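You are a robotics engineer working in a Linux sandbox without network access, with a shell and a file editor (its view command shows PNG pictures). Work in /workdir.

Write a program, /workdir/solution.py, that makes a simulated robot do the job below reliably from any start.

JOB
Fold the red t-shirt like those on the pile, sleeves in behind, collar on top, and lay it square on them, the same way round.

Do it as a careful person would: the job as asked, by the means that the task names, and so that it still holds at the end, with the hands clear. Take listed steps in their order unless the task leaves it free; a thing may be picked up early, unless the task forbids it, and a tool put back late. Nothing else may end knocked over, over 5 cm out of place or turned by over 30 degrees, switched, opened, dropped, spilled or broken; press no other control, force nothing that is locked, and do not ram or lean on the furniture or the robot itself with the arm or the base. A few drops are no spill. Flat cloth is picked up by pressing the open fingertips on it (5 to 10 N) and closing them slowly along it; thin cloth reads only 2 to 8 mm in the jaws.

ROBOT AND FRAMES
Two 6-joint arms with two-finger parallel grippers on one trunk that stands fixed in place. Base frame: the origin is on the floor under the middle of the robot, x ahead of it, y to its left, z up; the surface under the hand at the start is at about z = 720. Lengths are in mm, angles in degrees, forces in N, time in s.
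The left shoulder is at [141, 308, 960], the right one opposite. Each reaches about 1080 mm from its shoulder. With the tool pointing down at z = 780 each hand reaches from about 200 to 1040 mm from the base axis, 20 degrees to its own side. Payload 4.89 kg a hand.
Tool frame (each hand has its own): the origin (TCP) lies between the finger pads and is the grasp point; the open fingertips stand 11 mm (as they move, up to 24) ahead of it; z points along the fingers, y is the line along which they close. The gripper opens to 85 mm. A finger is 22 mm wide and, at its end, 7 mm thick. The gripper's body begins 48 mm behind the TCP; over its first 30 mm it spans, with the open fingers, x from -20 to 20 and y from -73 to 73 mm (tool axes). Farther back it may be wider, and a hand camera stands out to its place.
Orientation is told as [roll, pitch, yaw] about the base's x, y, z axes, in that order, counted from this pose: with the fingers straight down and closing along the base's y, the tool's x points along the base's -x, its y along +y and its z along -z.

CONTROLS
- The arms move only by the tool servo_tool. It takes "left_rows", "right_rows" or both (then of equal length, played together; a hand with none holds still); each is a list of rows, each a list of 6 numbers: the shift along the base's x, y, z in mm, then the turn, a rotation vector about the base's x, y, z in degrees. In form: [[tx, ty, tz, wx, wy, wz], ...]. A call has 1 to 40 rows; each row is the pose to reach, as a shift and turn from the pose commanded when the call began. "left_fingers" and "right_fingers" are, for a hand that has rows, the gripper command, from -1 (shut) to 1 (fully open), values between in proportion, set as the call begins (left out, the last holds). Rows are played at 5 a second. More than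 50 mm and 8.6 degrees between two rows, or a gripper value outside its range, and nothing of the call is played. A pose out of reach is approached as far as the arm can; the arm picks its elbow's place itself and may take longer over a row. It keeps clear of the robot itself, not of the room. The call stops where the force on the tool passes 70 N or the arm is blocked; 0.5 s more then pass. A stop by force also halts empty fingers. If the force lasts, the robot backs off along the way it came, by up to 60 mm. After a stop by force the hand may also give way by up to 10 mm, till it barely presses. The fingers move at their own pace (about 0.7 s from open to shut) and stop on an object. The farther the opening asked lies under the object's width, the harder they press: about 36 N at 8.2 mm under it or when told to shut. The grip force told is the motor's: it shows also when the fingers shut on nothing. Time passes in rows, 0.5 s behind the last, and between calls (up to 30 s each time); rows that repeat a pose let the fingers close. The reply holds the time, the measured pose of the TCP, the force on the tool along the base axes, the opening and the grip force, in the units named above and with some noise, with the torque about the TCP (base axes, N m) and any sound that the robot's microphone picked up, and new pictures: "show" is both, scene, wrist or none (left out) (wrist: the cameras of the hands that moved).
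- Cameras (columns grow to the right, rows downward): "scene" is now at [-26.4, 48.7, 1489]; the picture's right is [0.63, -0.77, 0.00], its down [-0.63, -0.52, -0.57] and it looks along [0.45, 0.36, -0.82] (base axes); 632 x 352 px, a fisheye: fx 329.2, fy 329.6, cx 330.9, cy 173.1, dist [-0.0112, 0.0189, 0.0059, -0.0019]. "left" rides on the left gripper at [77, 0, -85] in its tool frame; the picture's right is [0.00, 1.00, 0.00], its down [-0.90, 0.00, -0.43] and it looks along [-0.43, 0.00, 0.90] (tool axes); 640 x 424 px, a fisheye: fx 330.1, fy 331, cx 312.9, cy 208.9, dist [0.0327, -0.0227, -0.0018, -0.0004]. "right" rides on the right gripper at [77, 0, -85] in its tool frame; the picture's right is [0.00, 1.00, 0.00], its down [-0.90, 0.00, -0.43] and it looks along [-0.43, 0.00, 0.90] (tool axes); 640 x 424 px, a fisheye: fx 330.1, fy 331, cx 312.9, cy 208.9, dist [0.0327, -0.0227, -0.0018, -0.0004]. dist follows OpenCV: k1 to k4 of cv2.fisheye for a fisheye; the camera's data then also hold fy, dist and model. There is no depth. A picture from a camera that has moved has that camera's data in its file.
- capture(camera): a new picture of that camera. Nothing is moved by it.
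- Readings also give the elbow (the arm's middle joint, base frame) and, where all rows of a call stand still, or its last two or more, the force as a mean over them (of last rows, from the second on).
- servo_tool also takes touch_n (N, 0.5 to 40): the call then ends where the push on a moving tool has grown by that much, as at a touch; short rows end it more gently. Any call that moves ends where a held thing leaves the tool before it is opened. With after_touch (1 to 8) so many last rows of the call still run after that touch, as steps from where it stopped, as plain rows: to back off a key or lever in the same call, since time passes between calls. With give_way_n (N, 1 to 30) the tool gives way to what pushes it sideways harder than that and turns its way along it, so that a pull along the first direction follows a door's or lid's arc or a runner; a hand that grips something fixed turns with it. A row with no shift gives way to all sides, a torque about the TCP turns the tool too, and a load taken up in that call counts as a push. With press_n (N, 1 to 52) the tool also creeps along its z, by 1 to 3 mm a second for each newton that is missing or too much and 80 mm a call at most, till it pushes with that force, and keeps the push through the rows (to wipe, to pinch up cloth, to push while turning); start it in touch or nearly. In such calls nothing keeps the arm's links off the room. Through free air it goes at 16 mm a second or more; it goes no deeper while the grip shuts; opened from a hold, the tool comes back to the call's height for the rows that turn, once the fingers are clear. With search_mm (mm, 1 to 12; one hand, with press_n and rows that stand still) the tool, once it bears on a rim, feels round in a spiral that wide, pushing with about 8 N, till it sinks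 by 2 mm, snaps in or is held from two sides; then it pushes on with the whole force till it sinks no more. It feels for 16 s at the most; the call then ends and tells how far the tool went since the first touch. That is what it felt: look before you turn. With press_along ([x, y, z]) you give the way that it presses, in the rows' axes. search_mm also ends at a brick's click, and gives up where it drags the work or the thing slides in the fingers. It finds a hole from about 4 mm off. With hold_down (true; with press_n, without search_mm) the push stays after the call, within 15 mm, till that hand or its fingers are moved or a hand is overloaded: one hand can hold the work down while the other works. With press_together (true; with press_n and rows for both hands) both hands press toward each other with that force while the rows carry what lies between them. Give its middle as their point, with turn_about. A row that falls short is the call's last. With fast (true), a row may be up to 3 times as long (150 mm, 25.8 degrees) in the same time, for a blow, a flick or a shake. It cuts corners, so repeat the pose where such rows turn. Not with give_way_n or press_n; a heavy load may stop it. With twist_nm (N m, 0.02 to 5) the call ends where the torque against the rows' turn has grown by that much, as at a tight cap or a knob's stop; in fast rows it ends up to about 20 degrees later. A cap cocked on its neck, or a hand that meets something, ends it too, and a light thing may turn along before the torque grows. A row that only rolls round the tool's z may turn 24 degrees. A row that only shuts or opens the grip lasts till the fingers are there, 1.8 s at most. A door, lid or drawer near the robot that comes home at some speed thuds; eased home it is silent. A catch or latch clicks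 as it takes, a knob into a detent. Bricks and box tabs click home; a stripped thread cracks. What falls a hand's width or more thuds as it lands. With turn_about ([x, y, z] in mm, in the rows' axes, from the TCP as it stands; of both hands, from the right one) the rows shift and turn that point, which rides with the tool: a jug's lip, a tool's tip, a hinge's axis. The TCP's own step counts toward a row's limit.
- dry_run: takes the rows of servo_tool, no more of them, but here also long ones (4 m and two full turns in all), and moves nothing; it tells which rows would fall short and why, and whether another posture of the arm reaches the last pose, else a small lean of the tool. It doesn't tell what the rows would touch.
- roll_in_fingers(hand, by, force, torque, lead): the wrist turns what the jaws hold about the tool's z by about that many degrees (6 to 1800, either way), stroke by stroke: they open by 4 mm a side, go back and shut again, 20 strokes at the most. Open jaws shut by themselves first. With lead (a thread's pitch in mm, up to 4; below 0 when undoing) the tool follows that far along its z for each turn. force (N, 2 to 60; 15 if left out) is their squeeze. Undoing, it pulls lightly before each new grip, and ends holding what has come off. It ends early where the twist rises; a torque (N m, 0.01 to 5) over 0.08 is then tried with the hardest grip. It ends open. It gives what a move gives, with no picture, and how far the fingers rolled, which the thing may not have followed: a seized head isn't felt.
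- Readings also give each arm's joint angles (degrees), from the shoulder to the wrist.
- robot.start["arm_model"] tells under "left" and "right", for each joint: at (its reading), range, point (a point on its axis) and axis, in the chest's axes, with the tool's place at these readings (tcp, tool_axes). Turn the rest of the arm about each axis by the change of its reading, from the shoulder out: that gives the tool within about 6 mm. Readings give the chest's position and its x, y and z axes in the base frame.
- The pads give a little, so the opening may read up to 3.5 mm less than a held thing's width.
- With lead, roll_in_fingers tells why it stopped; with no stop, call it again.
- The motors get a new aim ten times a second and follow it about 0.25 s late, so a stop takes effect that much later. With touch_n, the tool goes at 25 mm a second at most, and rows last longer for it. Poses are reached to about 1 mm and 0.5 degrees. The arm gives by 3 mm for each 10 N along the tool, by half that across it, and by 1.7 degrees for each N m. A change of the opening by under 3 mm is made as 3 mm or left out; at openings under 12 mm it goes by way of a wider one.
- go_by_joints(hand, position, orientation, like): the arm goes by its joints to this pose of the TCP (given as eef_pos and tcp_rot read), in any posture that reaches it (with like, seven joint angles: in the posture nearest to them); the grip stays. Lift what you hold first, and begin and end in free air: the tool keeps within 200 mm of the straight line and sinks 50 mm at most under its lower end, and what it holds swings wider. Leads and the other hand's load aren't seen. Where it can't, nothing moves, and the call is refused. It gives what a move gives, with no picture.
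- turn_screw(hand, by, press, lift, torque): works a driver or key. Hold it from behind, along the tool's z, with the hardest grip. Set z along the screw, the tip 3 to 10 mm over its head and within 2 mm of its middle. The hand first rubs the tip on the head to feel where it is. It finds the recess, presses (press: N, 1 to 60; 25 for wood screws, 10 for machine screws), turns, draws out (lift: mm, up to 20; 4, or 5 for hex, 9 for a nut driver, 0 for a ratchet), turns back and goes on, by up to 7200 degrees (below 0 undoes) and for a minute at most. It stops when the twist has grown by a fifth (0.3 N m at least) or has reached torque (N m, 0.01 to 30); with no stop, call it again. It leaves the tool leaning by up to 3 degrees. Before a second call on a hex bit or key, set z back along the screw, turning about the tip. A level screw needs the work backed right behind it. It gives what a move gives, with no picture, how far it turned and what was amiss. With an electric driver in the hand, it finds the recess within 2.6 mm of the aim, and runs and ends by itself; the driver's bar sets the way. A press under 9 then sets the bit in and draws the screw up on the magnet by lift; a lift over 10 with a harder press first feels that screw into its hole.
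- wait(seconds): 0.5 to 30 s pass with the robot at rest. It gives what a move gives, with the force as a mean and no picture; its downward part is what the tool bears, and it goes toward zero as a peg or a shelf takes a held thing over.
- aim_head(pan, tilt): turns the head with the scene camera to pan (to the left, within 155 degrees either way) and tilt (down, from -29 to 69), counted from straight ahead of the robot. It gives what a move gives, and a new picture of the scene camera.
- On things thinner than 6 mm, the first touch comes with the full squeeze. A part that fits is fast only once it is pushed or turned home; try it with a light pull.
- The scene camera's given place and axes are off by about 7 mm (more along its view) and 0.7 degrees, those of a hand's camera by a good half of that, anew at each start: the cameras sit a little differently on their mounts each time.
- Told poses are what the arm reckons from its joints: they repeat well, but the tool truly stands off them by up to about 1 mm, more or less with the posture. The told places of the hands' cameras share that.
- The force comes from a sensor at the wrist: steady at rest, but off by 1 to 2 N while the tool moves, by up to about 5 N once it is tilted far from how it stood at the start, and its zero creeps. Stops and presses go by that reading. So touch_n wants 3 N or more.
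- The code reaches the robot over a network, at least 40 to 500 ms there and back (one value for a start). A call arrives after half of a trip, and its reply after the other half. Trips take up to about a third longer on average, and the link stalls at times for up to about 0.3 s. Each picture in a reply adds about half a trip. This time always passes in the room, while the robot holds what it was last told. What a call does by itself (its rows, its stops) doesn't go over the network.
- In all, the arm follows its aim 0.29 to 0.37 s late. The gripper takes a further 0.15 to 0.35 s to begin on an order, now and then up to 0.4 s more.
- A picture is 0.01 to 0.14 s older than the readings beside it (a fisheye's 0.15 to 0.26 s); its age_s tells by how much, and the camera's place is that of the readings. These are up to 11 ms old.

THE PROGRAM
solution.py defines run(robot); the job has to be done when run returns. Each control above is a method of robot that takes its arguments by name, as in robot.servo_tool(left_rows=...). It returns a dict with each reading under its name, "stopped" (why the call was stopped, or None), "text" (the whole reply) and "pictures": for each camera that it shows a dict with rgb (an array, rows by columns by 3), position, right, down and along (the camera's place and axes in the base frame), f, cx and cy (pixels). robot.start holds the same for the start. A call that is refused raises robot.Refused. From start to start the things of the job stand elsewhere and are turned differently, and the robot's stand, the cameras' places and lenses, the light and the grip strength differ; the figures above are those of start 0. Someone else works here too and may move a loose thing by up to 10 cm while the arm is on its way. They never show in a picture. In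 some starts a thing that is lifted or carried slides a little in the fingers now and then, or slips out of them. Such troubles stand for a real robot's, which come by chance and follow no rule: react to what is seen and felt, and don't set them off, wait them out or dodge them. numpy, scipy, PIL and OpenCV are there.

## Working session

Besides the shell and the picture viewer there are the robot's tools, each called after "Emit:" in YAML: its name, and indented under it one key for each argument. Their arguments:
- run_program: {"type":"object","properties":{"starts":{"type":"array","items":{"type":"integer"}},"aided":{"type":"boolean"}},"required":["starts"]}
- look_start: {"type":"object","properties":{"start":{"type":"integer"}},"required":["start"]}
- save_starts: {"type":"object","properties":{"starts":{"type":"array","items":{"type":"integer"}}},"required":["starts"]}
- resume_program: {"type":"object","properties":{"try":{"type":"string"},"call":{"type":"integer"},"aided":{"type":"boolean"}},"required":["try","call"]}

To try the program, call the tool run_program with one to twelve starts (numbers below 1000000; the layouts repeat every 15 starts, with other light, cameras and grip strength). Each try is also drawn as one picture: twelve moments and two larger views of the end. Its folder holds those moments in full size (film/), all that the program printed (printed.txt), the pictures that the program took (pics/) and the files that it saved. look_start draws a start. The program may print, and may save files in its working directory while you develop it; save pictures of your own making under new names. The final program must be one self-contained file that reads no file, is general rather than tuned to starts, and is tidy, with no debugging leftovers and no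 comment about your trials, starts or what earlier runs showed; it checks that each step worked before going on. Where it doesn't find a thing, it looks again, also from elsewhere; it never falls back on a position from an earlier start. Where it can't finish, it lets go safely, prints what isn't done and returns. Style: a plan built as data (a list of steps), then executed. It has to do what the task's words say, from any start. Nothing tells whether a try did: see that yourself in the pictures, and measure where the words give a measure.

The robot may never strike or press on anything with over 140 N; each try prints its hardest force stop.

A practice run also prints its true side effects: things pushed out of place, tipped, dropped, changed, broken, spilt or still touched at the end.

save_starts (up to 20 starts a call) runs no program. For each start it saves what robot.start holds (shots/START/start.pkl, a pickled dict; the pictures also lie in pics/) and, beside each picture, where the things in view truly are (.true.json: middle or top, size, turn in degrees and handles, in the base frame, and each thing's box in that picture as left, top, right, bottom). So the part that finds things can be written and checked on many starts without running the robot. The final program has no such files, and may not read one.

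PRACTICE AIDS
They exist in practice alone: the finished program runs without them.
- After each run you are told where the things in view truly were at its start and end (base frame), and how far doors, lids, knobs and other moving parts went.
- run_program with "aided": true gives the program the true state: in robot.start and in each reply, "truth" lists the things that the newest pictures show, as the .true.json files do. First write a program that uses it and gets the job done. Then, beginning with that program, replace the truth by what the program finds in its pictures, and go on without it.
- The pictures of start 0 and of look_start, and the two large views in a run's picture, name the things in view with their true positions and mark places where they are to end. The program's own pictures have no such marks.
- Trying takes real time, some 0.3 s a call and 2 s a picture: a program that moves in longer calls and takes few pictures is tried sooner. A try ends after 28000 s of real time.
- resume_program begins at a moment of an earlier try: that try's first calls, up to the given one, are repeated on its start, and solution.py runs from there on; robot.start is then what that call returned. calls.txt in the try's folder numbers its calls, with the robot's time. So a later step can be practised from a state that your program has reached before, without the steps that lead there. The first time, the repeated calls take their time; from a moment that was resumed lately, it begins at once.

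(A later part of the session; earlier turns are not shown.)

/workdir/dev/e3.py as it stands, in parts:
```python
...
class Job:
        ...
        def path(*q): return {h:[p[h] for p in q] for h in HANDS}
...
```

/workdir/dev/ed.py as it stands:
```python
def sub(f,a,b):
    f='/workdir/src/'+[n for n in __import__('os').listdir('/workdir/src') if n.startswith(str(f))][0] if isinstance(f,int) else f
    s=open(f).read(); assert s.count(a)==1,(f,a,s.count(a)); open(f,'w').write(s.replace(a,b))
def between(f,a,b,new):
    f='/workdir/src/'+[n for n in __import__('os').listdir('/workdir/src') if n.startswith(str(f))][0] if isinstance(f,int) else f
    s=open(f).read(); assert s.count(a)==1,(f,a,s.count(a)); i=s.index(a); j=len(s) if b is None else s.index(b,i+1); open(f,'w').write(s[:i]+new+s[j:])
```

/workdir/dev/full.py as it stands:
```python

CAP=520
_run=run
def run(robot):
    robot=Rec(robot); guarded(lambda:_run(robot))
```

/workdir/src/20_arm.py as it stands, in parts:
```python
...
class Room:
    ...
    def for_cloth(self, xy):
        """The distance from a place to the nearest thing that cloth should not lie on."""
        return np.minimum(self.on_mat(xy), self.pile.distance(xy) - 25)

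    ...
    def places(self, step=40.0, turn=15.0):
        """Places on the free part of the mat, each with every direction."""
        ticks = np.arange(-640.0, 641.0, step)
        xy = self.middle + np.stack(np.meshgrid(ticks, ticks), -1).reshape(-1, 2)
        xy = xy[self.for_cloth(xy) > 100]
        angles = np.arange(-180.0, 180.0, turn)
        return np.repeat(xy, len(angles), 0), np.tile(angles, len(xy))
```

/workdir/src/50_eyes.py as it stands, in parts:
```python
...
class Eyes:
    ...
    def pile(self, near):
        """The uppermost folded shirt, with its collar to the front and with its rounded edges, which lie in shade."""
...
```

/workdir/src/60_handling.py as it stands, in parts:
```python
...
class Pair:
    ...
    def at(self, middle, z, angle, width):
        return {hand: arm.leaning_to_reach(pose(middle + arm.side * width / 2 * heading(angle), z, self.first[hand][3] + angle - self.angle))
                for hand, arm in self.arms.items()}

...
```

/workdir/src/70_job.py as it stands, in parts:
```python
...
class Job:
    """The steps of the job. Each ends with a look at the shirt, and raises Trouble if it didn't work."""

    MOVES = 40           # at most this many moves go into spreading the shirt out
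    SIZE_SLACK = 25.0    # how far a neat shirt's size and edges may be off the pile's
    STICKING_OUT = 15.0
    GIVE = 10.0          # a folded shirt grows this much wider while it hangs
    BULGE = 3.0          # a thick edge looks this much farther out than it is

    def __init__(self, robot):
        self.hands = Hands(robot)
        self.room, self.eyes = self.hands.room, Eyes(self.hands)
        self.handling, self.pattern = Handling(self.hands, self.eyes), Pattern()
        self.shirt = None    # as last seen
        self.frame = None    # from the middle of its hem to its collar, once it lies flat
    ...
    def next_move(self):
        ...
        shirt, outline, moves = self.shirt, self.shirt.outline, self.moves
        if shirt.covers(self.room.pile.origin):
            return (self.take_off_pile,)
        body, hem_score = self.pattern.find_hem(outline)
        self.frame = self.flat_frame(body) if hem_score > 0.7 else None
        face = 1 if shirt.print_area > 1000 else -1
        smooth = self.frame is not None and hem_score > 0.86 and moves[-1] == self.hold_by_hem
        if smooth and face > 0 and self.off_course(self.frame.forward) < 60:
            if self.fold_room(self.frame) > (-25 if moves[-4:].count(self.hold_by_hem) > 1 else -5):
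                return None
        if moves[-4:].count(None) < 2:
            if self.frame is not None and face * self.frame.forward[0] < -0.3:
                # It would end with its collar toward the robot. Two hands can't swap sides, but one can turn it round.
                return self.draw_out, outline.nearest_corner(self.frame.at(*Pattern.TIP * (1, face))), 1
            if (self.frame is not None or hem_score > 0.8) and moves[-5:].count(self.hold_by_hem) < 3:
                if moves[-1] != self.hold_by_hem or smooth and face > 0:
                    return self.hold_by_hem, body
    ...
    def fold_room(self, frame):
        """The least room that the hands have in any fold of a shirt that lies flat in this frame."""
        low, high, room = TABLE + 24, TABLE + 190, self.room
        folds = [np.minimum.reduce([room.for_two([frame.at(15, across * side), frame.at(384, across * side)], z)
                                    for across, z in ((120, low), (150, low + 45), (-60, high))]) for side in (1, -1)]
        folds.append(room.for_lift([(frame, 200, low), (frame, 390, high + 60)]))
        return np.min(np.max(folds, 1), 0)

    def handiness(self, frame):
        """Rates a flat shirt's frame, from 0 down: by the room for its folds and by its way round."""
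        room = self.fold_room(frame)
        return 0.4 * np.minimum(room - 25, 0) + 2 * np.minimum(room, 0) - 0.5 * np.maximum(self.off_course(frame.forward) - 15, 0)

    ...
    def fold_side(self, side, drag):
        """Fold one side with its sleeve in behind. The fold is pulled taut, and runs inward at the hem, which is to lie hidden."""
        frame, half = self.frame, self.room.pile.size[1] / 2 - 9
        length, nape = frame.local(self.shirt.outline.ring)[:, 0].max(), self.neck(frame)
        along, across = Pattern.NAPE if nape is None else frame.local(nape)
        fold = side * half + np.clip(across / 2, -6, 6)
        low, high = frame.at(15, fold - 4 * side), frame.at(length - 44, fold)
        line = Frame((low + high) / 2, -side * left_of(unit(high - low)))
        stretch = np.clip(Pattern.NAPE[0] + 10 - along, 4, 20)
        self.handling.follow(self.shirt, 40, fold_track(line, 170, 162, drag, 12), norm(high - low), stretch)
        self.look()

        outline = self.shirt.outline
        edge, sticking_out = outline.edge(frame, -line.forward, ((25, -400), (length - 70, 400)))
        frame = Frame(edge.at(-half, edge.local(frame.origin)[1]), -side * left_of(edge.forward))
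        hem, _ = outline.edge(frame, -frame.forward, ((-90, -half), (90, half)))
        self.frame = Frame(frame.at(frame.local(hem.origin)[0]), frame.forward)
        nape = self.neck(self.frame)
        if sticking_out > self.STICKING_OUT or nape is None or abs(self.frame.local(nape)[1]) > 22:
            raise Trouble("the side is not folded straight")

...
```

```bash
cd /workdir && cat dev/mock.py dev/rec.py dev/sm.py
```

```text
"""kinematic stand-in for the robot: catches crashes and bad rows; the cloth never moves"""
import pickle,json,sys,os,numpy as np,cv2
from scipy.spatial.transform import Rotation as Rot
sys.path.insert(0,'/workdir/dev'); from cam import Cam
class Refused(Exception): pass
class Mock:
    Refused=Refused
    def __init__(s,i,G):
        i%=15
        s.G=G; s.start=pickle.load(open(f'/workdir/shots/{i}/start.pkl','rb')); th={}
        for c in ('scene','left','right'):
            for t in json.load(open(f'/workdir/shots/{i}/pics/000_{c}.true.json'))['things']: th[t['name']]=t
        if len(th)<2: th['t']={'name':'folded teal t-shirt','centre':{8:[218,-753,751],11:[173,-756,751]}[i%15],'yaw':{8:-145,11:-111}[i%15]}
        s.start['truth']=s.truth=list(th.values()); s.t=0; s.st=dict(s.start); s.arm={h:G['Arm'](s.start['arm_model'][h],np.array([0,0,960.])) for h in ('left','right')}
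        s.P={h:np.array(s.start[h+'_eef_pos']) for h in s.arm}; s.R={h:Rot.from_euler('xyz',s.start[h+'_tcp_rot'],degrees=True) for h in s.arm}
        s.P0,s.R0=dict(s.P),dict(s.R); s.start0=dict(s.start); s.yaw={h:0. for h in s.arm}; s.w={h:85. for h in s.arm}; s.worst=99
        s.room=G['Room'](s.arm)
        m=np.array(s.truth[0]['centre'][:2]); rot=i in(2,8,11)
        s.ang=-44.5 if rot else 0; s.mc={0:(637,245),1:(588,-4),2:(482,-350),3:(592,-8),4:(592,-10),5:(682,194),6:(594,90),7:(641,41),8:(380,-393),9:(645,-9),10:(632,42),11:(406,-496),12:(685,94),13:(588,41),14:(570,-20)}[i%15]
        s.paint(None)
    def paint(s,poly):
        im=np.full((1400,1400,3),170,np.uint8); px=lambda q:((np.array(q)+[900,1400])/2)[...,::-1].astype(np.int32)
        def rect(c,a,l,w):
            f=s.G['heading'](a); g=s.G['left_of'](f); return np.array([c+f*l/2*x+g*w/2*y for x,y in((1,1),(1,-1),(-1,-1),(-1,1))])
        cv2.fillPoly(im,[px(rect(np.array(s.mc),s.ang,800,1200))],(80,120,165)); t=s.truth[1]
        cv2.fillPoly(im,[px(s.G['Frame'](t['centre'][:2],s.G['heading'](t['yaw']+90)).at(*(1.06*np.array([(-108,88),(92,88),(108,52),(93,0),(108,-52),(92,-88),(-108,-88)])).T))],(70,180,180))
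        cv2.fillPoly(im,[px(np.array(s.truth[0]['corners'])[:,:2] if poly is None else poly)],(200,70,60)); s.im=im
        if poly is not None and getattr(s,'face',0): cv2.circle(im,tuple(px(np.mean(poly,0)).tolist()),18,(240,235,230),-1)
    def pic(s,c):
        p=dict(s.start['pictures'][c])
        if c!='scene':
            D=s.R[c]*s.R0[c].inv(); p['position']=s.P[c]+D.apply(p['position']-s.P0[c])
            for k in('right','down','along'): p[k]=D.apply(p[k])
        C=Cam(p); h,w=C.rgb.shape[:2]; uv=np.stack(np.meshgrid(np.arange(w),np.arange(h)),-1); q=C.on_plane(uv,getattr(s,'zp',722))
        p['rgb']=cv2.remap(s.im,((q[...,1]+1400)/2).astype('f'),((q[...,0]+900)/2).astype('f'),1); return p
    def capture(s,camera): return {'pictures':{camera:s.pic(camera)},'truth':s.truth,'stopped':None,'text':''}
    def reply(s,show=None,stop=None):
        r=dict(s.start); r['t']=round(s.t,1); r['pictures']={}; r['stopped']=stop; r['text']=''
        for h in s.arm:
            r[h+'_eef_pos']=s.P[h].round(1).tolist(); r[h+'_tcp_rot']=s.R[h].as_euler('xyz',degrees=True).tolist(); r[h+'_gripper_width']=s.w[h]
            r[h+'_joint angles']=[0]*6+[s.arm[h].side*s.yaw[h]]; r['truth']=s.truth
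            if show in('wrist','both'): r['pictures'][h]=s.pic(h)
        if show in('scene','both'): r['pictures']['scene']=s.pic('scene')
        return r
    def aim_head(s,**k): return s.reply('scene')
    def wait(s,seconds): s.t+=seconds; return s.reply()
    def dry_run(s,**k):
        P={h:np.array([s.G['pose_from_reading'](s.P[h]+q[:3],(Rot.from_rotvec(q[3:],degrees=True)*s.R[h]).as_euler('xyz',degrees=True),s.yaw[h]) for q in np.array(k[h+'_rows'])]) for h in s.arm if h+'_rows' in k}
        assert all(len(p)<=40 for p in P.values()); r=s.room.for_hands(P).min(); return {'text':f'{r:.0f} '+('would fall short' if r<-15 else 'ok')+str({h:np.linalg.norm(p[:,4:],axis=1).max().round() for h,p in P.items()})}
    def servo_tool(s,show=None,fast=False,**k):
        json.dumps(k); poses={}; n=0; stop=None
        if 'touch_n' in k and max(s.w[h] for h in s.arm if h+'_rows' in k)>80: del k['touch_n']
        for h in s.arm:
            if h+'_fingers' in k:
                assert h+'_rows' in k and abs(k[h+'_fingers'])<=1; s.w[h]=max(4.,(k[h+'_fingers']+1)*42.5)
            rows=np.array(k.get(h+'_rows',[[0]*6]),float); assert 1<=len(rows)<=40; n=max(n,len(rows))
            a=np.vstack([np.zeros(6),rows]); R=Rot.from_rotvec(a[:,3:],degrees=True)
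            if np.linalg.norm(np.diff(a[:,:3],axis=0),axis=1).max()>50*(1+2*fast) or np.degrees((R[1:]*R[:-1].inv()).magnitude().max())>8.6*(1+2*fast): raise Refused('step')
            ps=[]
            for q,r in zip(rows,R[1:]):
                p=s.G['pose_from_reading'](s.P[h]+q[:3],(r*s.R[h]).as_euler('xyz',degrees=True),s.yaw[h]); s.yaw[h]=p[3]; ps.append(p)
            s.P[h]=s.P[h]+rows[-1,:3]; s.R[h]=R[-1]*s.R[h]; poses[h]=np.array(ps)
        for h in poses:
            if 'touch_n' in k and np.linalg.norm(s.P[h][:2]-s.truth[1]['centre'][:2])<110: s.P[h][2]=max(s.P[h][2],787)
        if 'touch_n' in k: stop='stopped in row 1 (x hand): the force on the tool changed by as much as was asked'
        r=s.room.for_hands(poses).min()
        if r<-6:
            i=np.argmin(s.room.for_hands(poses)); B=[s.arm[h].balls(poses[h][min(i,len(poses[h])-1)]) for h in s.arm]; g=np.linalg.norm(B[0][0][:,None]-B[1][0][None],axis=-1)-s.G['Arm'].RADII[:,None]-s.G['Arm'].RADII
            print('   tight',round(r),round(s.t),s.G['REC'].tag,'row',i,n,'gap',round(g.min()),np.array(np.unravel_index(g.argmin(),g.shape)),[(round(b[1]),round(s.room._round_arm(b[0]))) for b in B],[p[min(i,len(p)-1)].round().astype(int).tolist() for p in poses.values()])
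        s.t+=n/5+.8; return s.reply(show,stop)

def hook(G,M):
    """ideal cloth: repaint the shirt after each handling step"""
    H,Pn,Frame=G['Handling'],G['Pattern'],G['Frame']; half=np.array([Pn.HEM,Pn.ARMPIT,Pn.CUFF,Pn.TIP,Pn.HORN,Pn.NAPE]); flat=np.vstack([half,half[-2::-1]*(1,-1)])
    def show(poly): M.poly=np.array(poly); M.paint(M.poly)
    def refl(P,a,n): d=(P-a)@n; return P-2*np.maximum(d,0)[:,None]*n
    def dense(P): return G['resampled'](np.vstack([P,P[:1]]),5.)
    def union(P,a,n):
        im=np.zeros((3000,3000),'u1'); d=(P-a)@n
        for Q in (P-np.maximum(d,0)[:,None]*n, P-(d+np.maximum(d,0))[:,None]*n): cv2.fillPoly(im,[(Q+1500).astype('i')],1)
        im=cv2.morphologyEx(im,cv2.MORPH_OPEN,np.ones((5,5),'u1'))
        return max(cv2.findContours(im,cv2.RETR_EXTERNAL,cv2.CHAIN_APPROX_NONE)[0],key=len)[::4,0]-1500.
    M.show=show; M.flat=flat
    f0=H.lay_out
    def lay_out(s,*a,**k):
        fr=f0(s,*a,**k); M.zp=722; M.head=-fr.forward; M.par=M.which*np.sign(M.head[1]); M.which=1; print('   out',fr.origin.round(),G['bearing'](-fr.forward).round(),end=';'); M.face=0; show(fr.at(*np.array([(-15,0),(300,110),(470,0),(330,-110)]).T)); return fr
    H.lay_out=lay_out; f1=H.spread; f9=H.let_go
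    def let_go(s,*a):
        if len(s.taken)==2: s.took=[s.taken[h][:2] for h in ('left','right')]; M.held=[s.hands.at[h][:2] for h in ('left','right')]
        return f9(s,*a)
    H.let_go=let_go
    def spread(s,shirt,grips,span,drop,*a,**k):
        fr=f1(s,shirt,grips,span,drop,*a,**k); print('   spread',span,fr.origin.round(),G['bearing'](fr.forward).round(),end=';')
        if span>=490: M.face=int(fr.forward[0]*M.par>0); M.sg=np.sign(G['left_of'](fr.forward)[1]*M.head[1])
        else: M.face^=int((shirt.points.mean(0)-(grips[0][0]+grips[1][0])/2)@G['left_of'](grips[0][0]-grips[1][0])*(fr.forward@G['left_of'](M.held[0]-M.held[1]))*np.sign((s.took[0]-s.took[1])@(grips[0][0]-grips[1][0]))<0)
        if span<330: show(fr.at(*(flat-(19,0)).T))
        elif span<490: show(fr.at(*np.array([(-15,235),(50,235),(60,160),(320,160),(320,-160),(60,-160),(50,-235),(-15,-235)]).T))
        else:
            sg=M.sg; a,b=Pn.HEM*(1.,sg),Pn.TIP*(1,-sg); u=G['unit'](b-a); n=G['left_of'](u); n*=-np.sign(n@(Pn.NAPE-a)); Q=union(dense(flat),a,n)-(a+b)/2
            show(fr.at(-Q@n,sg*Q@u))
        return fr
    H.spread=spread; f4=H.follow
    def follow(s,shirt,opening,track,*a,**k):
        f4(s,shirt,opening,track,*a,**k); n=-G['heading'](track[0,3]-90)
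        if track[-1,2]>760: M.face=1; M.zp=776; t=M.truth[1]; M.show(s.room.pile.at(*np.array([(-114,98),(97,98),(114,54),(100,0),(114,-54),(97,-98),(-114,-98)]).T))
        elif len(track)>20: show(G['Frame'](track[-1,:2],G['heading'](track[-1,3]-90)).at(*np.array([(-27,95),(185,95),(202,54),(188,0),(202,-54),(185,-95),(-27,-95)]).T))
        else: show(union(dense(M.poly),track[0,:2]+3*n,n)+(track[-1,:2]-track[0,:2])+8*n)
    H.follow=follow; f5=H.push
    def push(s,shove,loaded):
        res=f5(s,shove,loaded); a,b=shove.piles[0],shove.piles[-1]; t=M.truth[1]; t['centre']=[*b.at(*a.local(np.array(t['centre'][:2]))),751]; t['yaw']+=G['bearing'](b.forward)-G['bearing'](a.forward)
        print('   push',loaded,b.origin.round(),round(G['bearing'](b.forward)),end=';'); show(b.at(*a.local(M.poly).T) if loaded else M.poly); return res
    H.push=push
if __name__=='__main__':
    os.makedirs(f'/tmp/mock/{os.getpid()}',exist_ok=True); os.chdir(f'/tmp/mock/{os.getpid()}')
    for a in sys.argv[1:]:
        i=int(a.split(':')[0]); G={}; exec(compile(open('/workdir/solution.py').read(),'/workdir/solution.py','exec'),G); print('start',a); M=Mock(i,G); M.which=1-2*(i//15%2); hook(G,M)
        if ':' in a:
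            c=G['CTX'][int(a.split(':')[1])]; M.P['left']=np.array(c['at'],float); M.P['right']=np.array(c.get('right',[500,-400,1200.]),float); M.face=1
            f=c.get('frame'); M.show((G['Frame'](f[:2],G['heading'](f[2])) if f else G['Frame'](np.array(c['near'])-(180,0),(1,0))).at(*np.clip(M.flat,[-9,-92],[999,92]).T))
        t0=__import__('time').process_time(); G['run'](M); L=open('log.txt').read(); print('stops',L.count('>> stop_over'),*__import__('re').findall(r'haul merit (\S+)',L),'cpu',round(__import__('time').process_time()-t0)); os.system(f'cp log.txt ../log{i}.txt 2>/dev/null')

# ======== practice only
import pickle, time, sys, traceback
_log=open('log.txt','w'); _obs=open('obs.pkl','wb'); np.set_printoptions(precision=1,suppress=True,linewidth=200)
def log(*a): print(*a,file=_log,flush=True)
class Rec:
    def __init__(s,robot):
        global REC; REC=s
        s._r=robot; s.start=robot.start; s.Refused=robot.Refused; s.tag='start'; s.t0=time.time(); s.n=0; s.truth=None; s.t=robot.start.get('t'); s.all={}
        s.f=open('shots.pkl','wb'); s.keep('start',robot.start)
    def keep(s,name,res):
        for t in res.get('truth') or []:
            s.all[t['name']]=t
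            if 'red' in t['name']: s.truth=t
        if res.get('pictures'): pickle.dump((s.n,s.tag,res),s.f); s.f.flush()
    def __getattr__(s,name):
        def call(**k):
            res=getattr(s._r,name)(**k)
            if name=='dry_run': log('   dry:',res['text'][:400].replace('\n',' / ')); return res
            s.n+=1; s.keep(name,res); s.t=res.get('t',s.t)
            if 'left_eef_pos' in res:
                o=' '.join(f'{a}={round(v,2) if isinstance(v,float) else v}' for a,v in k.items() if 'rows' not in a and a!='fast').replace('_fingers','')
                f=lambda v:' '.join(f'{x:.0f}' for x in v)
                st=res['stopped'] or ''
                log(f"#{s.n} [{time.time()-s.t0:.0f}] t={res['t']} n={max([len(v) for a,v in k.items() if 'rows' in a] or [0])} {o} {'touch' if 'as much as' in st else 'STOP '+st[:200] if st else ''}",
                    *[f"|{h[0]} {f(res[h+'_eef_pos'][:2])} {res[h+'_eef_pos'][2]} r {f(res[h+'_tcp_rot'])} F {f(res[h+'_force'])} w{res[h+'_gripper_width']}" for h in HANDS if h+'_rows' in k])
                extra=[l for l in res['text'].split('\n') if not l.startswith(('t:','left_','right_','chest','head','stopped')) and 'joints allow' not in l and l.strip() and 'picture' not in l]
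                if extra: log('     ',' / '.join(extra)[:300])
            return res
        return call
_LAST=[]
def _keep(cls):
    init=cls.__init__
    def f(s,pictures,*a): init(s,pictures,*a); s.pictures=pictures
    cls.__init__=f
_keep(TopView)
class Late(BaseException): pass
def _fmt(x):
    if isinstance(x,Rectangle): return f'R({x.origin.round(1)} {bearing(x.forward):.1f} {x.size.round(1)})'
    if isinstance(x,Frame): return f'F({x.origin.round(1)} {bearing(x.forward):.1f})'
    if isinstance(x,tuple): return '('+' '.join(map(_fmt,x))+')'
    if isinstance(x,(float,np.floating)): return f'{x:.2f}'
    if isinstance(x,np.ndarray): return str(x) if x.size<7 else ''
    return str(x) if isinstance(x,(int,str,np.bool_,type(None))) else ''
def _trace(cls,name,tag=True):
    f=getattr(cls,name)
    def g(s,*a,**k):
        if tag: REC.tag=name; log('>>',name,*map(_fmt,a))
        try: r=f(s,*a,**k)
        except Trouble as e: log('!! trouble in',name,e); raise
        if r is not None or not tag: log('  =',name,_fmt(r))
        return r
    setattr(cls,name,g)
def _looked(f):
    def g(s,*a,**k):
        r=f(s,*a,**k); sh=s.shirt; T=REC.truth
        log('OBS',REC.tag,REC.n,sh.middle,'area',sh.area,'print',sh.print_area,{k:v for k,v in (T or {}).items() if k not in('name','corners','box')})
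        pickle.dump((REC.tag,REC.n,[vars(p) for p in sh.view.pictures],T,dict(z=sh.view.z,middle=sh.middle,pile=s.room.pile.corners(),top=s.room.pile_top)),_obs); _obs.flush()
        F=lambda f:None if f is None else [*f.origin.round(1).tolist(),round(float(bearing(f.forward)),2),*getattr(f,'size',np.zeros(0)).round(1).tolist()]
        log('CTX',REC.n,dict(at=s.hands.at['left'][:3].round().tolist(),right=s.hands.at['right'][:3].round().tolist(),error={h:v.round(2).tolist() for h,v in s.eyes.error.items()},mat=F(s.room.mat),pile=F(s.room.pile),top=float(s.room.pile_top),near=sh.middle.round().tolist(),z=float(sh.view.z),frame=F(s.frame),laid=F(s.laid),moves=[m and m.__func__.label for m in s.moves]))
        if REC.t>CAP: raise Late()
        return r
    return g
CAP=1e9
Job.look=_looked(Job.look)
for _n in [n for n in vars(Job) if not n.endswith(('room','plan')) and n.startswith(('hold_','fold_','turn_','survey','draw_','stack','stop_','shove_','return_','route_','lift','take_','inspect','smooth','square'))]: _trace(Job,_n); getattr(Job,_n).label=_n
for _c,_ns in ((Job,'neck flat_frame folded'),(Eyes,'mat pile has_moved spot_pile'),(Handling,'feel_height put_down'),(Hands,'can_follow'),(Pattern,'find_sleeve'),(Outline,'edge')):
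    for _n in _ns.split(): _trace(_c,_n,False)
_fh=Pattern.find_hem
def _find_hem(o): r=_fh(o); log('  = find_hem',_fmt(r)); return r
Pattern.find_hem=staticmethod(_find_hem)
_pu=Handling.push
def _push(s,sh,*a): log('  push',_fmt(sh.piles[0]),'->',_fmt(sh.piles[-1]),a); r=_pu(s,sh,*a); return r
Handling.push=_push
def resumed(robot):
    """a Job for a resumed try, from the embedded context"""
    now=robot.wait(seconds=0.5); c=min(CTX,key=lambda c:norm(np.array(c['at'])-now['left_eef_pos'])+norm(np.array(c.get('right',now['right_eef_pos']))-now['right_eef_pos'])); log('context',c)
    p=dict(rgb=np.zeros((9,9,3),'u1'),position=np.zeros(3),right=[1,0,0],down=[0,1,0],along=[0,0,1],f=9,cx=4,cy=4)
    robot.start=dict(now,arm_model=ARM_MODEL,pictures={h:p for h in (*HANDS,'scene')}); robot.start['chest position']=[0,0,960.]
    J=Job(robot); J.eyes.mount={h:np.array([77.,0,-85]) for h in HANDS}; J.eyes.error={h:np.array(v) for h,v in c['error'].items()}
    R=lambda q:q and (Rectangle(q[:2],heading(q[2]),*q[3:]) if q[3:] else Frame(q[:2],heading(q[2]))); J.room.set_mat(R(c['mat'])); J.room.pile=R(c['pile']); J.room.pile_top=c.get('top',762.)
    J.frame,J.laid=R(c.get('frame')),R(c.get('laid')); J.moves=[m and getattr(J,m) for m in c.get('moves',[])]
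    return J,c
def guarded(f):
    try: f()
    except Late: log('LATE'); print('late')
    except Exception: log(traceback.format_exc()); print(traceback.format_exc()[-600:])
    log('TRUTH',{k:(t['centre'],t.get('yaw')) for k,t in REC.all.items()}); print('t',REC.t)
import sys,re
for r in sys.argv[1:]:
    L=open(f'/workdir/runs/{r}/log.txt').read().split('\n'); out=[]; t=0
    for l in L:
        m=re.match(r'#\d+ \[(\d+)\] t=([\d.]+)',l)
        if m: t=float(m.group(2))
        if l.startswith('>> '): out.append(l.split()[1].replace('hold_by_','').replace('_onto_pile','').replace('draw_out','draw').replace('fold_side','side'))
        elif l.startswith('OBS'): m=re.search(r"'lies_open': ([\d.]+)",l); out[-1]+=f"#{l.split()[2]}"+(f"({float(m.group(1))*100:.0f})" if m else '')
        elif l.startswith('!!'):
            s='!'+' '.join(l.split()[4:])[:44]+'!'
            if not out[-1].startswith(s): out.append(s)
        elif 'has_moved True' in l: out.append('MOVED')
        elif ' STOP ' in l: out.append('STOP['+l.split(' STOP ')[1][:70]+']')
    print(r.split('start')[1],f't={t:.0f}:',' '.join(out)); print()
```

```bash
cd /workdir && python3 dev/sm.py 028_start75 028_start84 028_start92 028_start101; grep -n -B12 -A6 "would meet" runs/028_start75/log.txt | cut -c1-330 | head -90
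```

```text
75 t=531: survey#27(24) return_pile draw#37(45) ends#54(62) sleeves !an arm did not get where it was sent!#62(62) sleeves !an arm did not get where it was sent!#70(62) draw#80(47) draw#90(42) ends#107(58) sleeves#121(81) hem#135(89) side#150(69) side#162(50) stack#176(30) inspect !something sticks out of the folded shirt!#181(30) return_pile take_off_pile#193(34) draw#203(43) ends#220(49) draw#230(41)

84 t=529: survey#26(24) return_pile draw#36(44) ends#53(63) sleeves#67(65) draw#77(46) ends#94(60) sleeves#111(67) hem#125(90) draw#135(44) sleeves#149(59) sleeves#163(69) hem#177(87) side#191(70) !the side is not folded straight!#196(70) return_pile draw#206(37) ends#223(64) sleeves#237(69)

92 t=528: survey#26(24) return_pile draw#36(43) ends#53(52) draw#63(39) ends#80(73) hem#94(89) sleeves#108(82) draw#119(42) sleeves#133(63) draw#143(46) ends#160(74) hem#174(88) draw#184(47) draw#194(48) ends#211(65) sleeves#225(72) hem#239(89)

101 t=535: survey#27(24) return_pile draw#37(50) ends#54(65) draw#65(46) sleeves#82(69) sleeves !the hands have no room to lift the shirt by !#87(69) draw#97(36) ends#117(69) sleeves#136(70) hem#150(87) sleeves#167(72) hem#181(92) side !the hands have no room for this fold!#186(92) return_pile hem#200(88) side !the hands have no room for this fold!#205(88) return_pile draw#215(43) draw#225(38)

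49-#47 [721] t=96.6 n=14   |l 890 533 750.6 r -0 0 84 F -1 -1 1 w4.1 |r 700 78 750.6 r 0 0 63 F 0 3 0 w4.1
50-#48 [750] t=99.4 n=7 left=0.06 right=0.06  |l 926 519 794.7 r -0 0 84 F 0 -1 -1 w44.7 |r 738 62 794.7 r -0 0 63 F -0 1 -0 w44.7
51-  = hold_by_ends F([795.1 305.9] 157.5)
52-#49 [759] t=102.3 n=9 left=1.0 right=1.0  |l 515 444 1220.9 r -11 5 31 F 0 0 0 w84.7 |r 479 84 1220.1 r 17 -14 30 F 0 0 0 w84.7
53-#52 [765] t=104.8 n=4 left=1.0 right=1.0  |l 628 380 1220.6 r -12 6 22 F -0 0 0 w84.7 |r 541 26 1219.8 r 18 -13 21 F -0 1 0 w84.7
54-OBS hold_by_ends 54 [712.4 306.4] area 91352.0 print 0.0 {'centre': [741.0, 361.0, 727.0], 'top_z': 752.0, 'own_corners': [[685.0, 335.0, 722.0], [758.0, 83.0, 729.0], [501.0, 321.0, 726.0], [921.0, 489.0, 736.0]], 'lies_open': 0.62, 'neck': [682.0, 504.0, 723.0]}
55-CTX 54 {'at': [628.0, 380.0, 1220.0], 'right': [541.0, 26.0, 1220.0], 'error': {'left': [-0.26, 1.03], 'right': [-2.45, 7.7]}, 'mat': [635.1, 245.9, -0.01, 789.3, 1191.7], 'pile': [822.3, -91.6, 5.39, 229.0, 190.0], 'top': 760.0001462161292, 'near': [712.0, 306.0], 'z': 725.0, 'frame': None, 'laid': [795.1, 305.9, 157.5], 'mo
56-  = find_hem (F([583.4 450.6] -32.6) 0.45)
57-  = find_sleeve (F([858.6 139.2] 116.3) 0.82 1)
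58->> hold_by_sleeves F([858.6 139.2] 116.3)
59-#55 [783] t=113.5 n=8 right=-0.06  |r 516 315 811.6 r 0 0 109 F -0 1 0 w39.7
60-#56 [787] t=116.7 n=8 left=-0.06  |l 904 508 826.4 r -0 -0 -38 F -0 -0 1 w40.3
61:      left hand out of reach, approached as far as the arm can: row 8 (row 8: the arm would meet the other arm; short by 16.0 mm and 1.0 degrees)
62-!! trouble in hold_by_sleeves an arm did not get where it was sent
63-#57 [790] t=119.6 n=8 left=0.18  |l 904 509 900.4 r -0 -0 -38 F 0 -0 -0 w50.5
64-#58 [794] t=122.3 n=8 right=0.18  |r 516 315 841.8 r -0 -0 109 F 0 1 0 w49.6
65:      right hand out of reach, approached as far as the arm can: row 7 (row 7: the arm would meet the other arm; short by 27.0 mm and 0.0 degrees)
66-  = put_down None
67-#59 [798] t=125.5 n=8 left=1.0  |l 627 381 1221.3 r -11 6 23 F 0 -0 0 w85.3
68-#60 [800] t=127.8 n=7 right=1.0  |r 541 26 1220.3 r 18 -13 21 F -0 1 -0 w85.3
69-OBS hold_by_sleeves 62 [713.4 307.4] area 91456.0 print 0.0 {'centre': [741.0, 361.0, 727.0], 'top_z': 752.0, 'own_corners': [[685.0, 335.0, 722.0], [758.0, 83.0, 729.0], [501.0, 321.0, 726.0], [921.0, 489.0, 736.0]], 'lies_open': 0.62, 'neck': [682.0, 504.0, 723.0]}
70-CTX 62 {'at': [628.0, 381.0, 1220.0], 'right': [541.0, 27.0, 1220.0], 'error': {'left': [-0.26, 1.03], 'right': [-2.45, 7.7]}, 'mat': [635.1, 245.9, -0.01, 789.3, 1191.7], 'pile': [822.3, -91.6, 5.39, 229.0, 190.0], 'top': 760.0001462161292, 'near': [713.0, 307.0], 'z': 725.0, 'frame': None, 'laid': [795.1, 305.9, 157.5], 'mo
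71-  = find_hem (F([583.4 450.4] -32.8) 0.45)
72-  = find_sleeve (F([858.3 139.4] 116.3) 0.82 1)
73->> hold_by_sleeves F([858.3 139.4] 116.3)
74-#63 [818] t=136.5 n=8 right=-0.06  |r 517 316 811.6 r 0 0 108 F -0 1 1 w40.0
75-#64 [823] t=139.7 n=8 left=-0.06  |l 905 509 828.0 r -0 -0 -37 F -0 0 1 w40.0
76:      left hand out of reach, approached as far as the arm can: row 8 (row 8: the arm would meet the other arm; short by 18.0 mm and 1.0 degrees)
77-!! trouble in hold_by_sleeves an arm did not get where it was sent
78-#65 [826] t=142.3 n=8 left=0.18  |l 905 509 900.0 r -0 -0 -37 F -0 -0 -0 w49.9
79-#66 [829] t=145.0 n=8 right=0.18  |r 516 316 840.4 r 0 0 108 F -0 1 -0 w49.9
80:      right hand out of reach, approached as far as the arm can: row 7 (row 7: the arm would meet the other arm; short by 29.0 mm and 0.0 degrees)
81-  = put_down None
82-#67 [834] t=148.2 n=8 left=1.0  |l 628 382 1220.8 r -11 6 23 F 0 0 0 w85.3
83-#68 [837] t=150.7 n=8 right=1.0  |r 541 27 1219.8 r 18 -13 21 F 1 0 0 w84.7
84-OBS hold_by_sleeves 70 [713.4 307.4] area 91440.0 print 0.0 {'centre': [741.0, 361.0, 727.0], 'top_z': 752.0, 'own_corners': [[685.0, 335.0, 722.0], [758.0, 83.0, 729.0], [501.0, 321.0, 726.0], [921.0, 489.0, 736.0]], 'lies_open': 0.62, 'neck': [682.0, 504.0, 723.0]}
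85-CTX 70 {'at': [629.0, 382.0, 1220.0], 'right': [541.0, 27.0, 1220.0], 'error': {'left': [-0.26, 1.03], 'right': [-2.45, 7.7]}, 'mat': [635.1, 245.9, -0.01, 789.3, 1191.7], 'pile': [822.3, -91.6, 5.39, 229.0, 190.0], 'top': 760.0001462161292, 'near': [713.0, 307.0], 'z': 725.0, 'frame': None, 'laid': [795.1, 305.9, 157.5], 'mo
86-  = find_hem (F([583.3 450.6] -32.7) 0.44)
```

```bash
cd /workdir && python3 dev/k25.py 028_start101:167 028_start101:186 028_start86:71; grep -h "= mat" runs/028_start*/log.txt
```

```text
028_start101:167
  pair {'left': [487.0, -295.0, -66.0], 'right': [390.0, -563.0, 24.0]} 1805
     best [ 374. -242.] -7.5 score -49.0 cloth 7.0 clear 13.0 fold -4.0 whim 7.0 lean [np.float64(60.0), np.float64(16.0)]
     roomy [ 414. -182.] -45.0 score -999.0 cloth 105.0 clear -129.0 fold 9.0 whim 6.0 lean [np.float64(64.0), np.float64(0.0)]
  pair {'left': [487.0, -295.0, -66.0], 'right': [390.0, -563.0, -156.0]} 1805
     best [ 374. -242.] -7.5 score -49.0 cloth 7.0 clear 13.0 fold -4.0 whim 7.0 lean [np.float64(60.0), np.float64(16.0)]
     roomy [ 414. -182.] -45.0 score -999.0 cloth 105.0 clear -129.0 fold 9.0 whim 6.0 lean [np.float64(64.0), np.float64(0.0)]
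  pair {'left': [486.0, -292.0, 114.0], 'right': [390.0, -563.0, 24.0]} 1805
     best [ 354. -182.] -15.0 score -65.0 cloth 12.0 clear -0.0 fold -7.0 whim 7.0 lean [np.float64(56.0), np.float64(8.0)]
     roomy [ 414. -182.] -45.0 score -999.0 cloth 105.0 clear -129.0 fold 9.0 whim 6.0 lean [np.float64(64.0), np.float64(0.0)]
  pair {'left': [486.0, -292.0, 114.0], 'right': [390.0, -563.0, -156.0]} 1805
     best [ 354. -182.] -15.0 score -65.0 cloth 12.0 clear -0.0 fold -7.0 whim 7.0 lean [np.float64(56.0), np.float64(8.0)]
     roomy [ 414. -182.] -45.0 score -999.0 cloth 105.0 clear -129.0 fold 9.0 whim 6.0 lean [np.float64(64.0), np.float64(0.0)]
   hover {'left': [487.0, -295.0, 744.0, -66.0, 0.0, 0.0], 'right': [390.0, -563.0, 744.0, 24.0, 0.0, 0.0]}
028_start101:186
  pair {'left': [388.0, -105.0, -52.0], 'right': [355.0, -377.0, 38.0]} 1805
     best [ 374. -242.] -7.5 score -65.0 cloth 7.0 clear 13.0 fold -4.0 whim -9.0 lean [np.float64(60.0), np.float64(16.0)]
     roomy [ 414. -182.] -45.0 score -999.0 cloth 105.0 clear -129.0 fold 9.0 whim -14.0 lean [np.float64(64.0), np.float64(0.0)]
  pair {'left': [388.0, -105.0, -52.0], 'right': [355.0, -377.0, -142.0]} 1805
     best [ 374. -242.] -7.5 score -65.0 cloth 7.0 clear 13.0 fold -4.0 whim -9.0 lean [np.float64(60.0), np.float64(16.0)]
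     roomy [ 414. -182.] -45.0 score -999.0 cloth 105.0 clear -129.0 fold 9.0 whim -14.0 lean [np.float64(64.0), np.float64(0.0)]
   hover {'left': [388.0, -105.0, 744.0, -52.0, 0.0, 0.0], 'right': [355.0, -377.0, 744.0, 38.0, 0.0, 0.0]}
028_start86:71
  pair {'left': [476.0, -256.0, -67.0], 'right': [356.0, -501.0, 23.0]} 2011
     best [ 347. -132.] -22.5 score -32.0 cloth 12.0 clear 11.0 fold 12.0 whim 0.0 lean [np.float64(56.0), np.float64(0.0)]
     roomy [ 347. -132.] -22.5 score -32.0 cloth 12.0 clear 11.0 fold 12.0 whim 0.0 lean [np.float64(56.0), np.float64(0.0)]
  pair {'left': [476.0, -256.0, -67.0], 'right': [356.0, -501.0, -157.0]} 2011
     best [ 367. -172.] -15.0 score -43.0 cloth 7.0 clear 13.0 fold 5.0 whim 0.0 lean [np.float64(60.0), np.float64(8.0)]
     roomy [ 367. -132.] -22.5 score -61.0 cloth 19.0 clear -3.0 fold 12.0 whim 0.0 lean [np.float64(64.0), np.float64(0.0)]
  pair {'left': [476.0, -256.0, 113.0], 'right': [356.0, -501.0, 23.0]} 2011
     best [ 347. -132.] -22.5 score -32.0 cloth 12.0 clear 11.0 fold 12.0 whim 0.0 lean [np.float64(56.0), np.float64(0.0)]
     roomy [ 347. -132.] -22.5 score -32.0 cloth 12.0 clear 11.0 fold 12.0 whim 0.0 lean [np.float64(56.0), np.float64(0.0)]
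  pair {'left': [476.0, -256.0, 113.0], 'right': [356.0, -501.0, -157.0]} 2011
     best [ 367. -172.] -15.0 score -51.0 cloth 7.0 clear 12.0 fold 5.0 whim 0.0 lean [np.float64(60.0), np.float64(8.0)]
     roomy [ 367. -132.] -22.5 score -61.0 cloth 19.0 clear -3.0 fold 12.0 whim 0.0 lean [np.float64(64.0), np.float64(0.0)]
   hover {'left': [476.0, -256.0, 744.0, -67.0, 0.0, 0.0], 'right': [356.0, -501.0, 744.0, 23.0, 0.0, 0.0]}
  = mat R([ 413.5 -501.5] 45.4 [1178.6  782.4])
  = mat R([635.1 245.9] -0.0 [ 789.3 1191.7])
  = mat R([591.6 -10.9] 90.2 [1193.5  794.3])
  = mat R([ 479.8 -351.7] 44.9 [1192.3  799.7])
  = mat R([583.8  -7.9] 1.0 [ 790.8 1196.8])
  = mat R([636.6  43.8] -0.1 [ 795.3 1188. ])
  = mat R([ 378.  -389.8] 45.3 [1203.6  792.3])
  = mat R([629.8  -4.9] 90.0 [1198.4  789. ])
  = mat R([ 407.3 -491.5] 45.1 [1196.9  796.9])
  = mat R([686.7  93.5] 90.2 [1200.1  796.6])
  = mat R([591.4  40.6] 89.5 [1198.   793.1])
  = mat R([ 479.  -353.5] 45.5 [1197.   793.3])
```

```bash
cd /workdir && cp -r src old/src_j0 && cat > /tmp/e.py <<'EOF'
import sys; sys.path.insert(0,'/workdir/dev')
from ed import *
sub(20,"xy = xy[self.for_cloth(xy) > 100]","xy = xy[self.for_cloth(xy) > 60]")
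sub(70,'''The fold is pulled taut, and runs inward at the hem, which is to lie hidden."""''','''The fold is pulled taut as it is made."""''')
sub(70,"self.room.pile.size[1] / 2 - 9","self.room.pile.size[1] / 2 - 12")
sub(70,"frame.at(15, fold - 4 * side)","frame.at(15, fold)")
sub(70,"GIVE = 10.0 ","GIVE = 15.0 ")
sub(70,"(-60, high)","(-80, high)")
sub(70,"+ 2 * np.minimum(room, 0) - 0.5","+ 4 * np.minimum(room, 0) - 0.5")
sub(70,"(-25 if moves","(-12 if moves")
EOF
python3 /tmp/e.py && python3 dev/build.py dev/full.py && python3 dev/k25.py 028_start101:167 028_start101:186 028_start86:71; cat dev/h3.py | head -30
```

```text
028_start101:167
  pair {'left': [487.0, -295.0, -66.0], 'right': [390.0, -563.0, 24.0]} 2037
     best [ 354. -162.] -22.5 score -46.0 cloth 21.0 clear 8.0 fold -3.0 whim 7.0 lean [np.float64(64.0), np.float64(0.0)]
     roomy [ 354. -142.] -22.5 score -53.0 cloth 7.0 clear -1.0 fold 9.0 whim 7.0 lean [np.float64(60.0), np.float64(0.0)]
  pair {'left': [487.0, -295.0, -66.0], 'right': [390.0, -563.0, -156.0]} 2037
     best [ 374. -162.] -22.5 score -50.0 cloth 24.0 clear -7.0 fold 6.0 whim 7.0 lean [np.float64(64.0), np.float64(4.0)]
     roomy [ 414. -182.] -45.0 score -999.0 cloth 105.0 clear -129.0 fold 9.0 whim 6.0 lean [np.float64(64.0), np.float64(0.0)]
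  pair {'left': [486.0, -292.0, 114.0], 'right': [390.0, -563.0, 24.0]} 2037
     best [ 374. -162.] -22.5 score -50.0 cloth 24.0 clear -7.0 fold 6.0 whim 7.0 lean [np.float64(64.0), np.float64(4.0)]
     roomy [ 354. -142.] -22.5 score -53.0 cloth 7.0 clear -1.0 fold 9.0 whim 7.0 lean [np.float64(60.0), np.float64(0.0)]
  pair {'left': [486.0, -292.0, 114.0], 'right': [390.0, -563.0, -156.0]} 2037
     best [ 374. -162.] -22.5 score -50.0 cloth 24.0 clear -7.0 fold 6.0 whim 7.0 lean [np.float64(64.0), np.float64(4.0)]
     roomy [ 414. -182.] -45.0 score -999.0 cloth 105.0 clear -129.0 fold 9.0 whim 6.0 lean [np.float64(64.0), np.float64(0.0)]
   hover {'left': [487.0, -295.0, 744.0, -66.0, 0.0, 0.0], 'right': [390.0, -563.0, 744.0, 24.0, 0.0, 0.0]}
028_start101:186
  pair {'left': [388.0, -105.0, -52.0], 'right': [355.0, -377.0, 38.0]} 2037
     best [ 354. -162.] -22.5 score -66.0 cloth 21.0 clear 6.0 fold -3.0 whim -12.0 lean [np.float64(64.0), np.float64(0.0)]
     roomy [ 354. -142.] -22.5 score -73.0 cloth 7.0 clear -1.0 fold 9.0 whim -12.0 lean [np.float64(60.0), np.float64(0.0)]
  pair {'left': [388.0, -105.0, -52.0], 'right': [355.0, -377.0, -142.0]} 2037
     best [ 374. -162.] -22.5 score -74.0 cloth 24.0 clear -9.0 fold 6.0 whim -12.0 lean [np.float64(64.0), np.float64(4.0)]
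     roomy [ 414. -182.] -45.0 score -999.0 cloth 105.0 clear -129.0 fold 9.0 whim -14.0 lean [np.float64(64.0), np.float64(0.0)]
   hover {'left': [388.0, -105.0, 744.0, -52.0, 0.0, 0.0], 'right': [355.0, -377.0, 744.0, 38.0, 0.0, 0.0]}
028_start86:71
  pair {'left': [476.0, -256.0, -67.0], 'right': [356.0, -501.0, 23.0]} 2236
     best [ 367. -152.] -22.5 score -29.0 cloth 33.0 clear 2.0 fold 9.0 whim 0.0 lean [np.float64(64.0), np.float64(4.0)]
     roomy [ 367. -152.] -22.5 score -29.0 cloth 33.0 clear 2.0 fold 9.0 whim 0.0 lean [np.float64(64.0), np.float64(4.0)]
  pair {'left': [476.0, -256.0, -67.0], 'right': [356.0, -501.0, -157.0]} 2236
     best [ 367. -152.] -22.5 score -29.0 cloth 33.0 clear 2.0 fold 9.0 whim 0.0 lean [np.float64(64.0), np.float64(4.0)]
     roomy [ 367. -152.] -22.5 score -29.0 cloth 33.0 clear 2.0 fold 9.0 whim 0.0 lean [np.float64(64.0), np.float64(4.0)]
  pair {'left': [476.0, -256.0, 113.0], 'right': [356.0, -501.0, 23.0]} 2236
     best [ 367. -152.] -22.5 score -29.0 cloth 33.0 clear 2.0 fold 9.0 whim 0.0 lean [np.float64(64.0), np.float64(4.0)]
     roomy [ 367. -152.] -22.5 score -29.0 cloth 33.0 clear 2.0 fold 9.0 whim 0.0 lean [np.float64(64.0), np.float64(4.0)]
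  pair {'left': [476.0, -256.0, 113.0], 'right': [356.0, -501.0, -157.0]} 2236
     best [ 367. -152.] -22.5 score -29.0 cloth 33.0 clear 2.0 fold 9.0 whim 0.0 lean [np.float64(64.0), np.float64(4.0)]
     roomy [ 367. -152.] -22.5 score -29.0 cloth 33.0 clear 2.0 fold 9.0 whim 0.0 lean [np.float64(64.0), np.float64(4.0)]
   hover {'left': [476.0, -256.0, 744.0, -67.0, 0.0, 0.0], 'right': [356.0, -501.0, 744.0, 23.0, 0.0, 0.0]}
exec(open('/workdir/dev/h1.py').read().split("if __name__")[0])
MAT={0:(637,245),1:(588,-4),2:(482,-350),3:(592,-8),4:(592,-10),5:(682,194),6:(594,90),7:(641,41),8:(380,-393),9:(645,-9),10:(632,42),11:(406,-496),12:(685,94),13:(588,41),14:(570,-20)}
PILE={0:(822,-91,5),1:(580,-341,-6),2:(384,-684,-55),3:(609,-300,-2),4:(598,-295,12),5:(826,-187,13),6:(719,-170,-15),7:(587,-323,-25),8:(218,-753,-55),9:(692,-231,10),10:(767,-275,21),11:(173,-756,-21),12:(799,-127,35),13:(605,-297,24),14:(718,-277,33)}
def job(i): return setup((*MAT[i],45.5 if i in(2,8,11) else 90),PILE[i])
def rooms(J,track,offsets):
    return J.handling.ways_along(np.vstack([track,track[-1]+np.r_[-40*unit(track[-1,4:]),0,0,0,0]]),offsets)
def why(J,g):
    R=J.room; B={h:arms[h].balls(g[h]) for h in g}; np.set_printoptions(linewidth=220,suppress=True,precision=0)
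    for h in g: print('   ',h,'reach',B[h][1].round().astype(int),'\n      wall',R._round_arm(B[h][0]).round().astype(int),'\n      lean',norm(g[h][:,4:]).round().astype(int))
    if len(g)==2:
        gaps=norm(B['left'][0][:,:,None]-B['right'][0][:,None])-Arm.RADII[:,None]-Arm.RADII-10; print('      gaps',gaps.min((1,2)).round().astype(int),np.unravel_index(gaps.argmin(),gaps.shape))
if __name__=='__main__':
    for i in map(int,sys.argv[1:]):
        J=job(i); P=J.room.pile; o=rooms(J,lift_track(Frame(np.array(MAT[i])+(0,40),(1,0)),P,762),(70,-70))
        print(i,len(o),[(round(r),g['right'][-1,4:].round().tolist()) for r,g in o[:4]])
        if o[0][0]<3: why(J,o[0][1])
```

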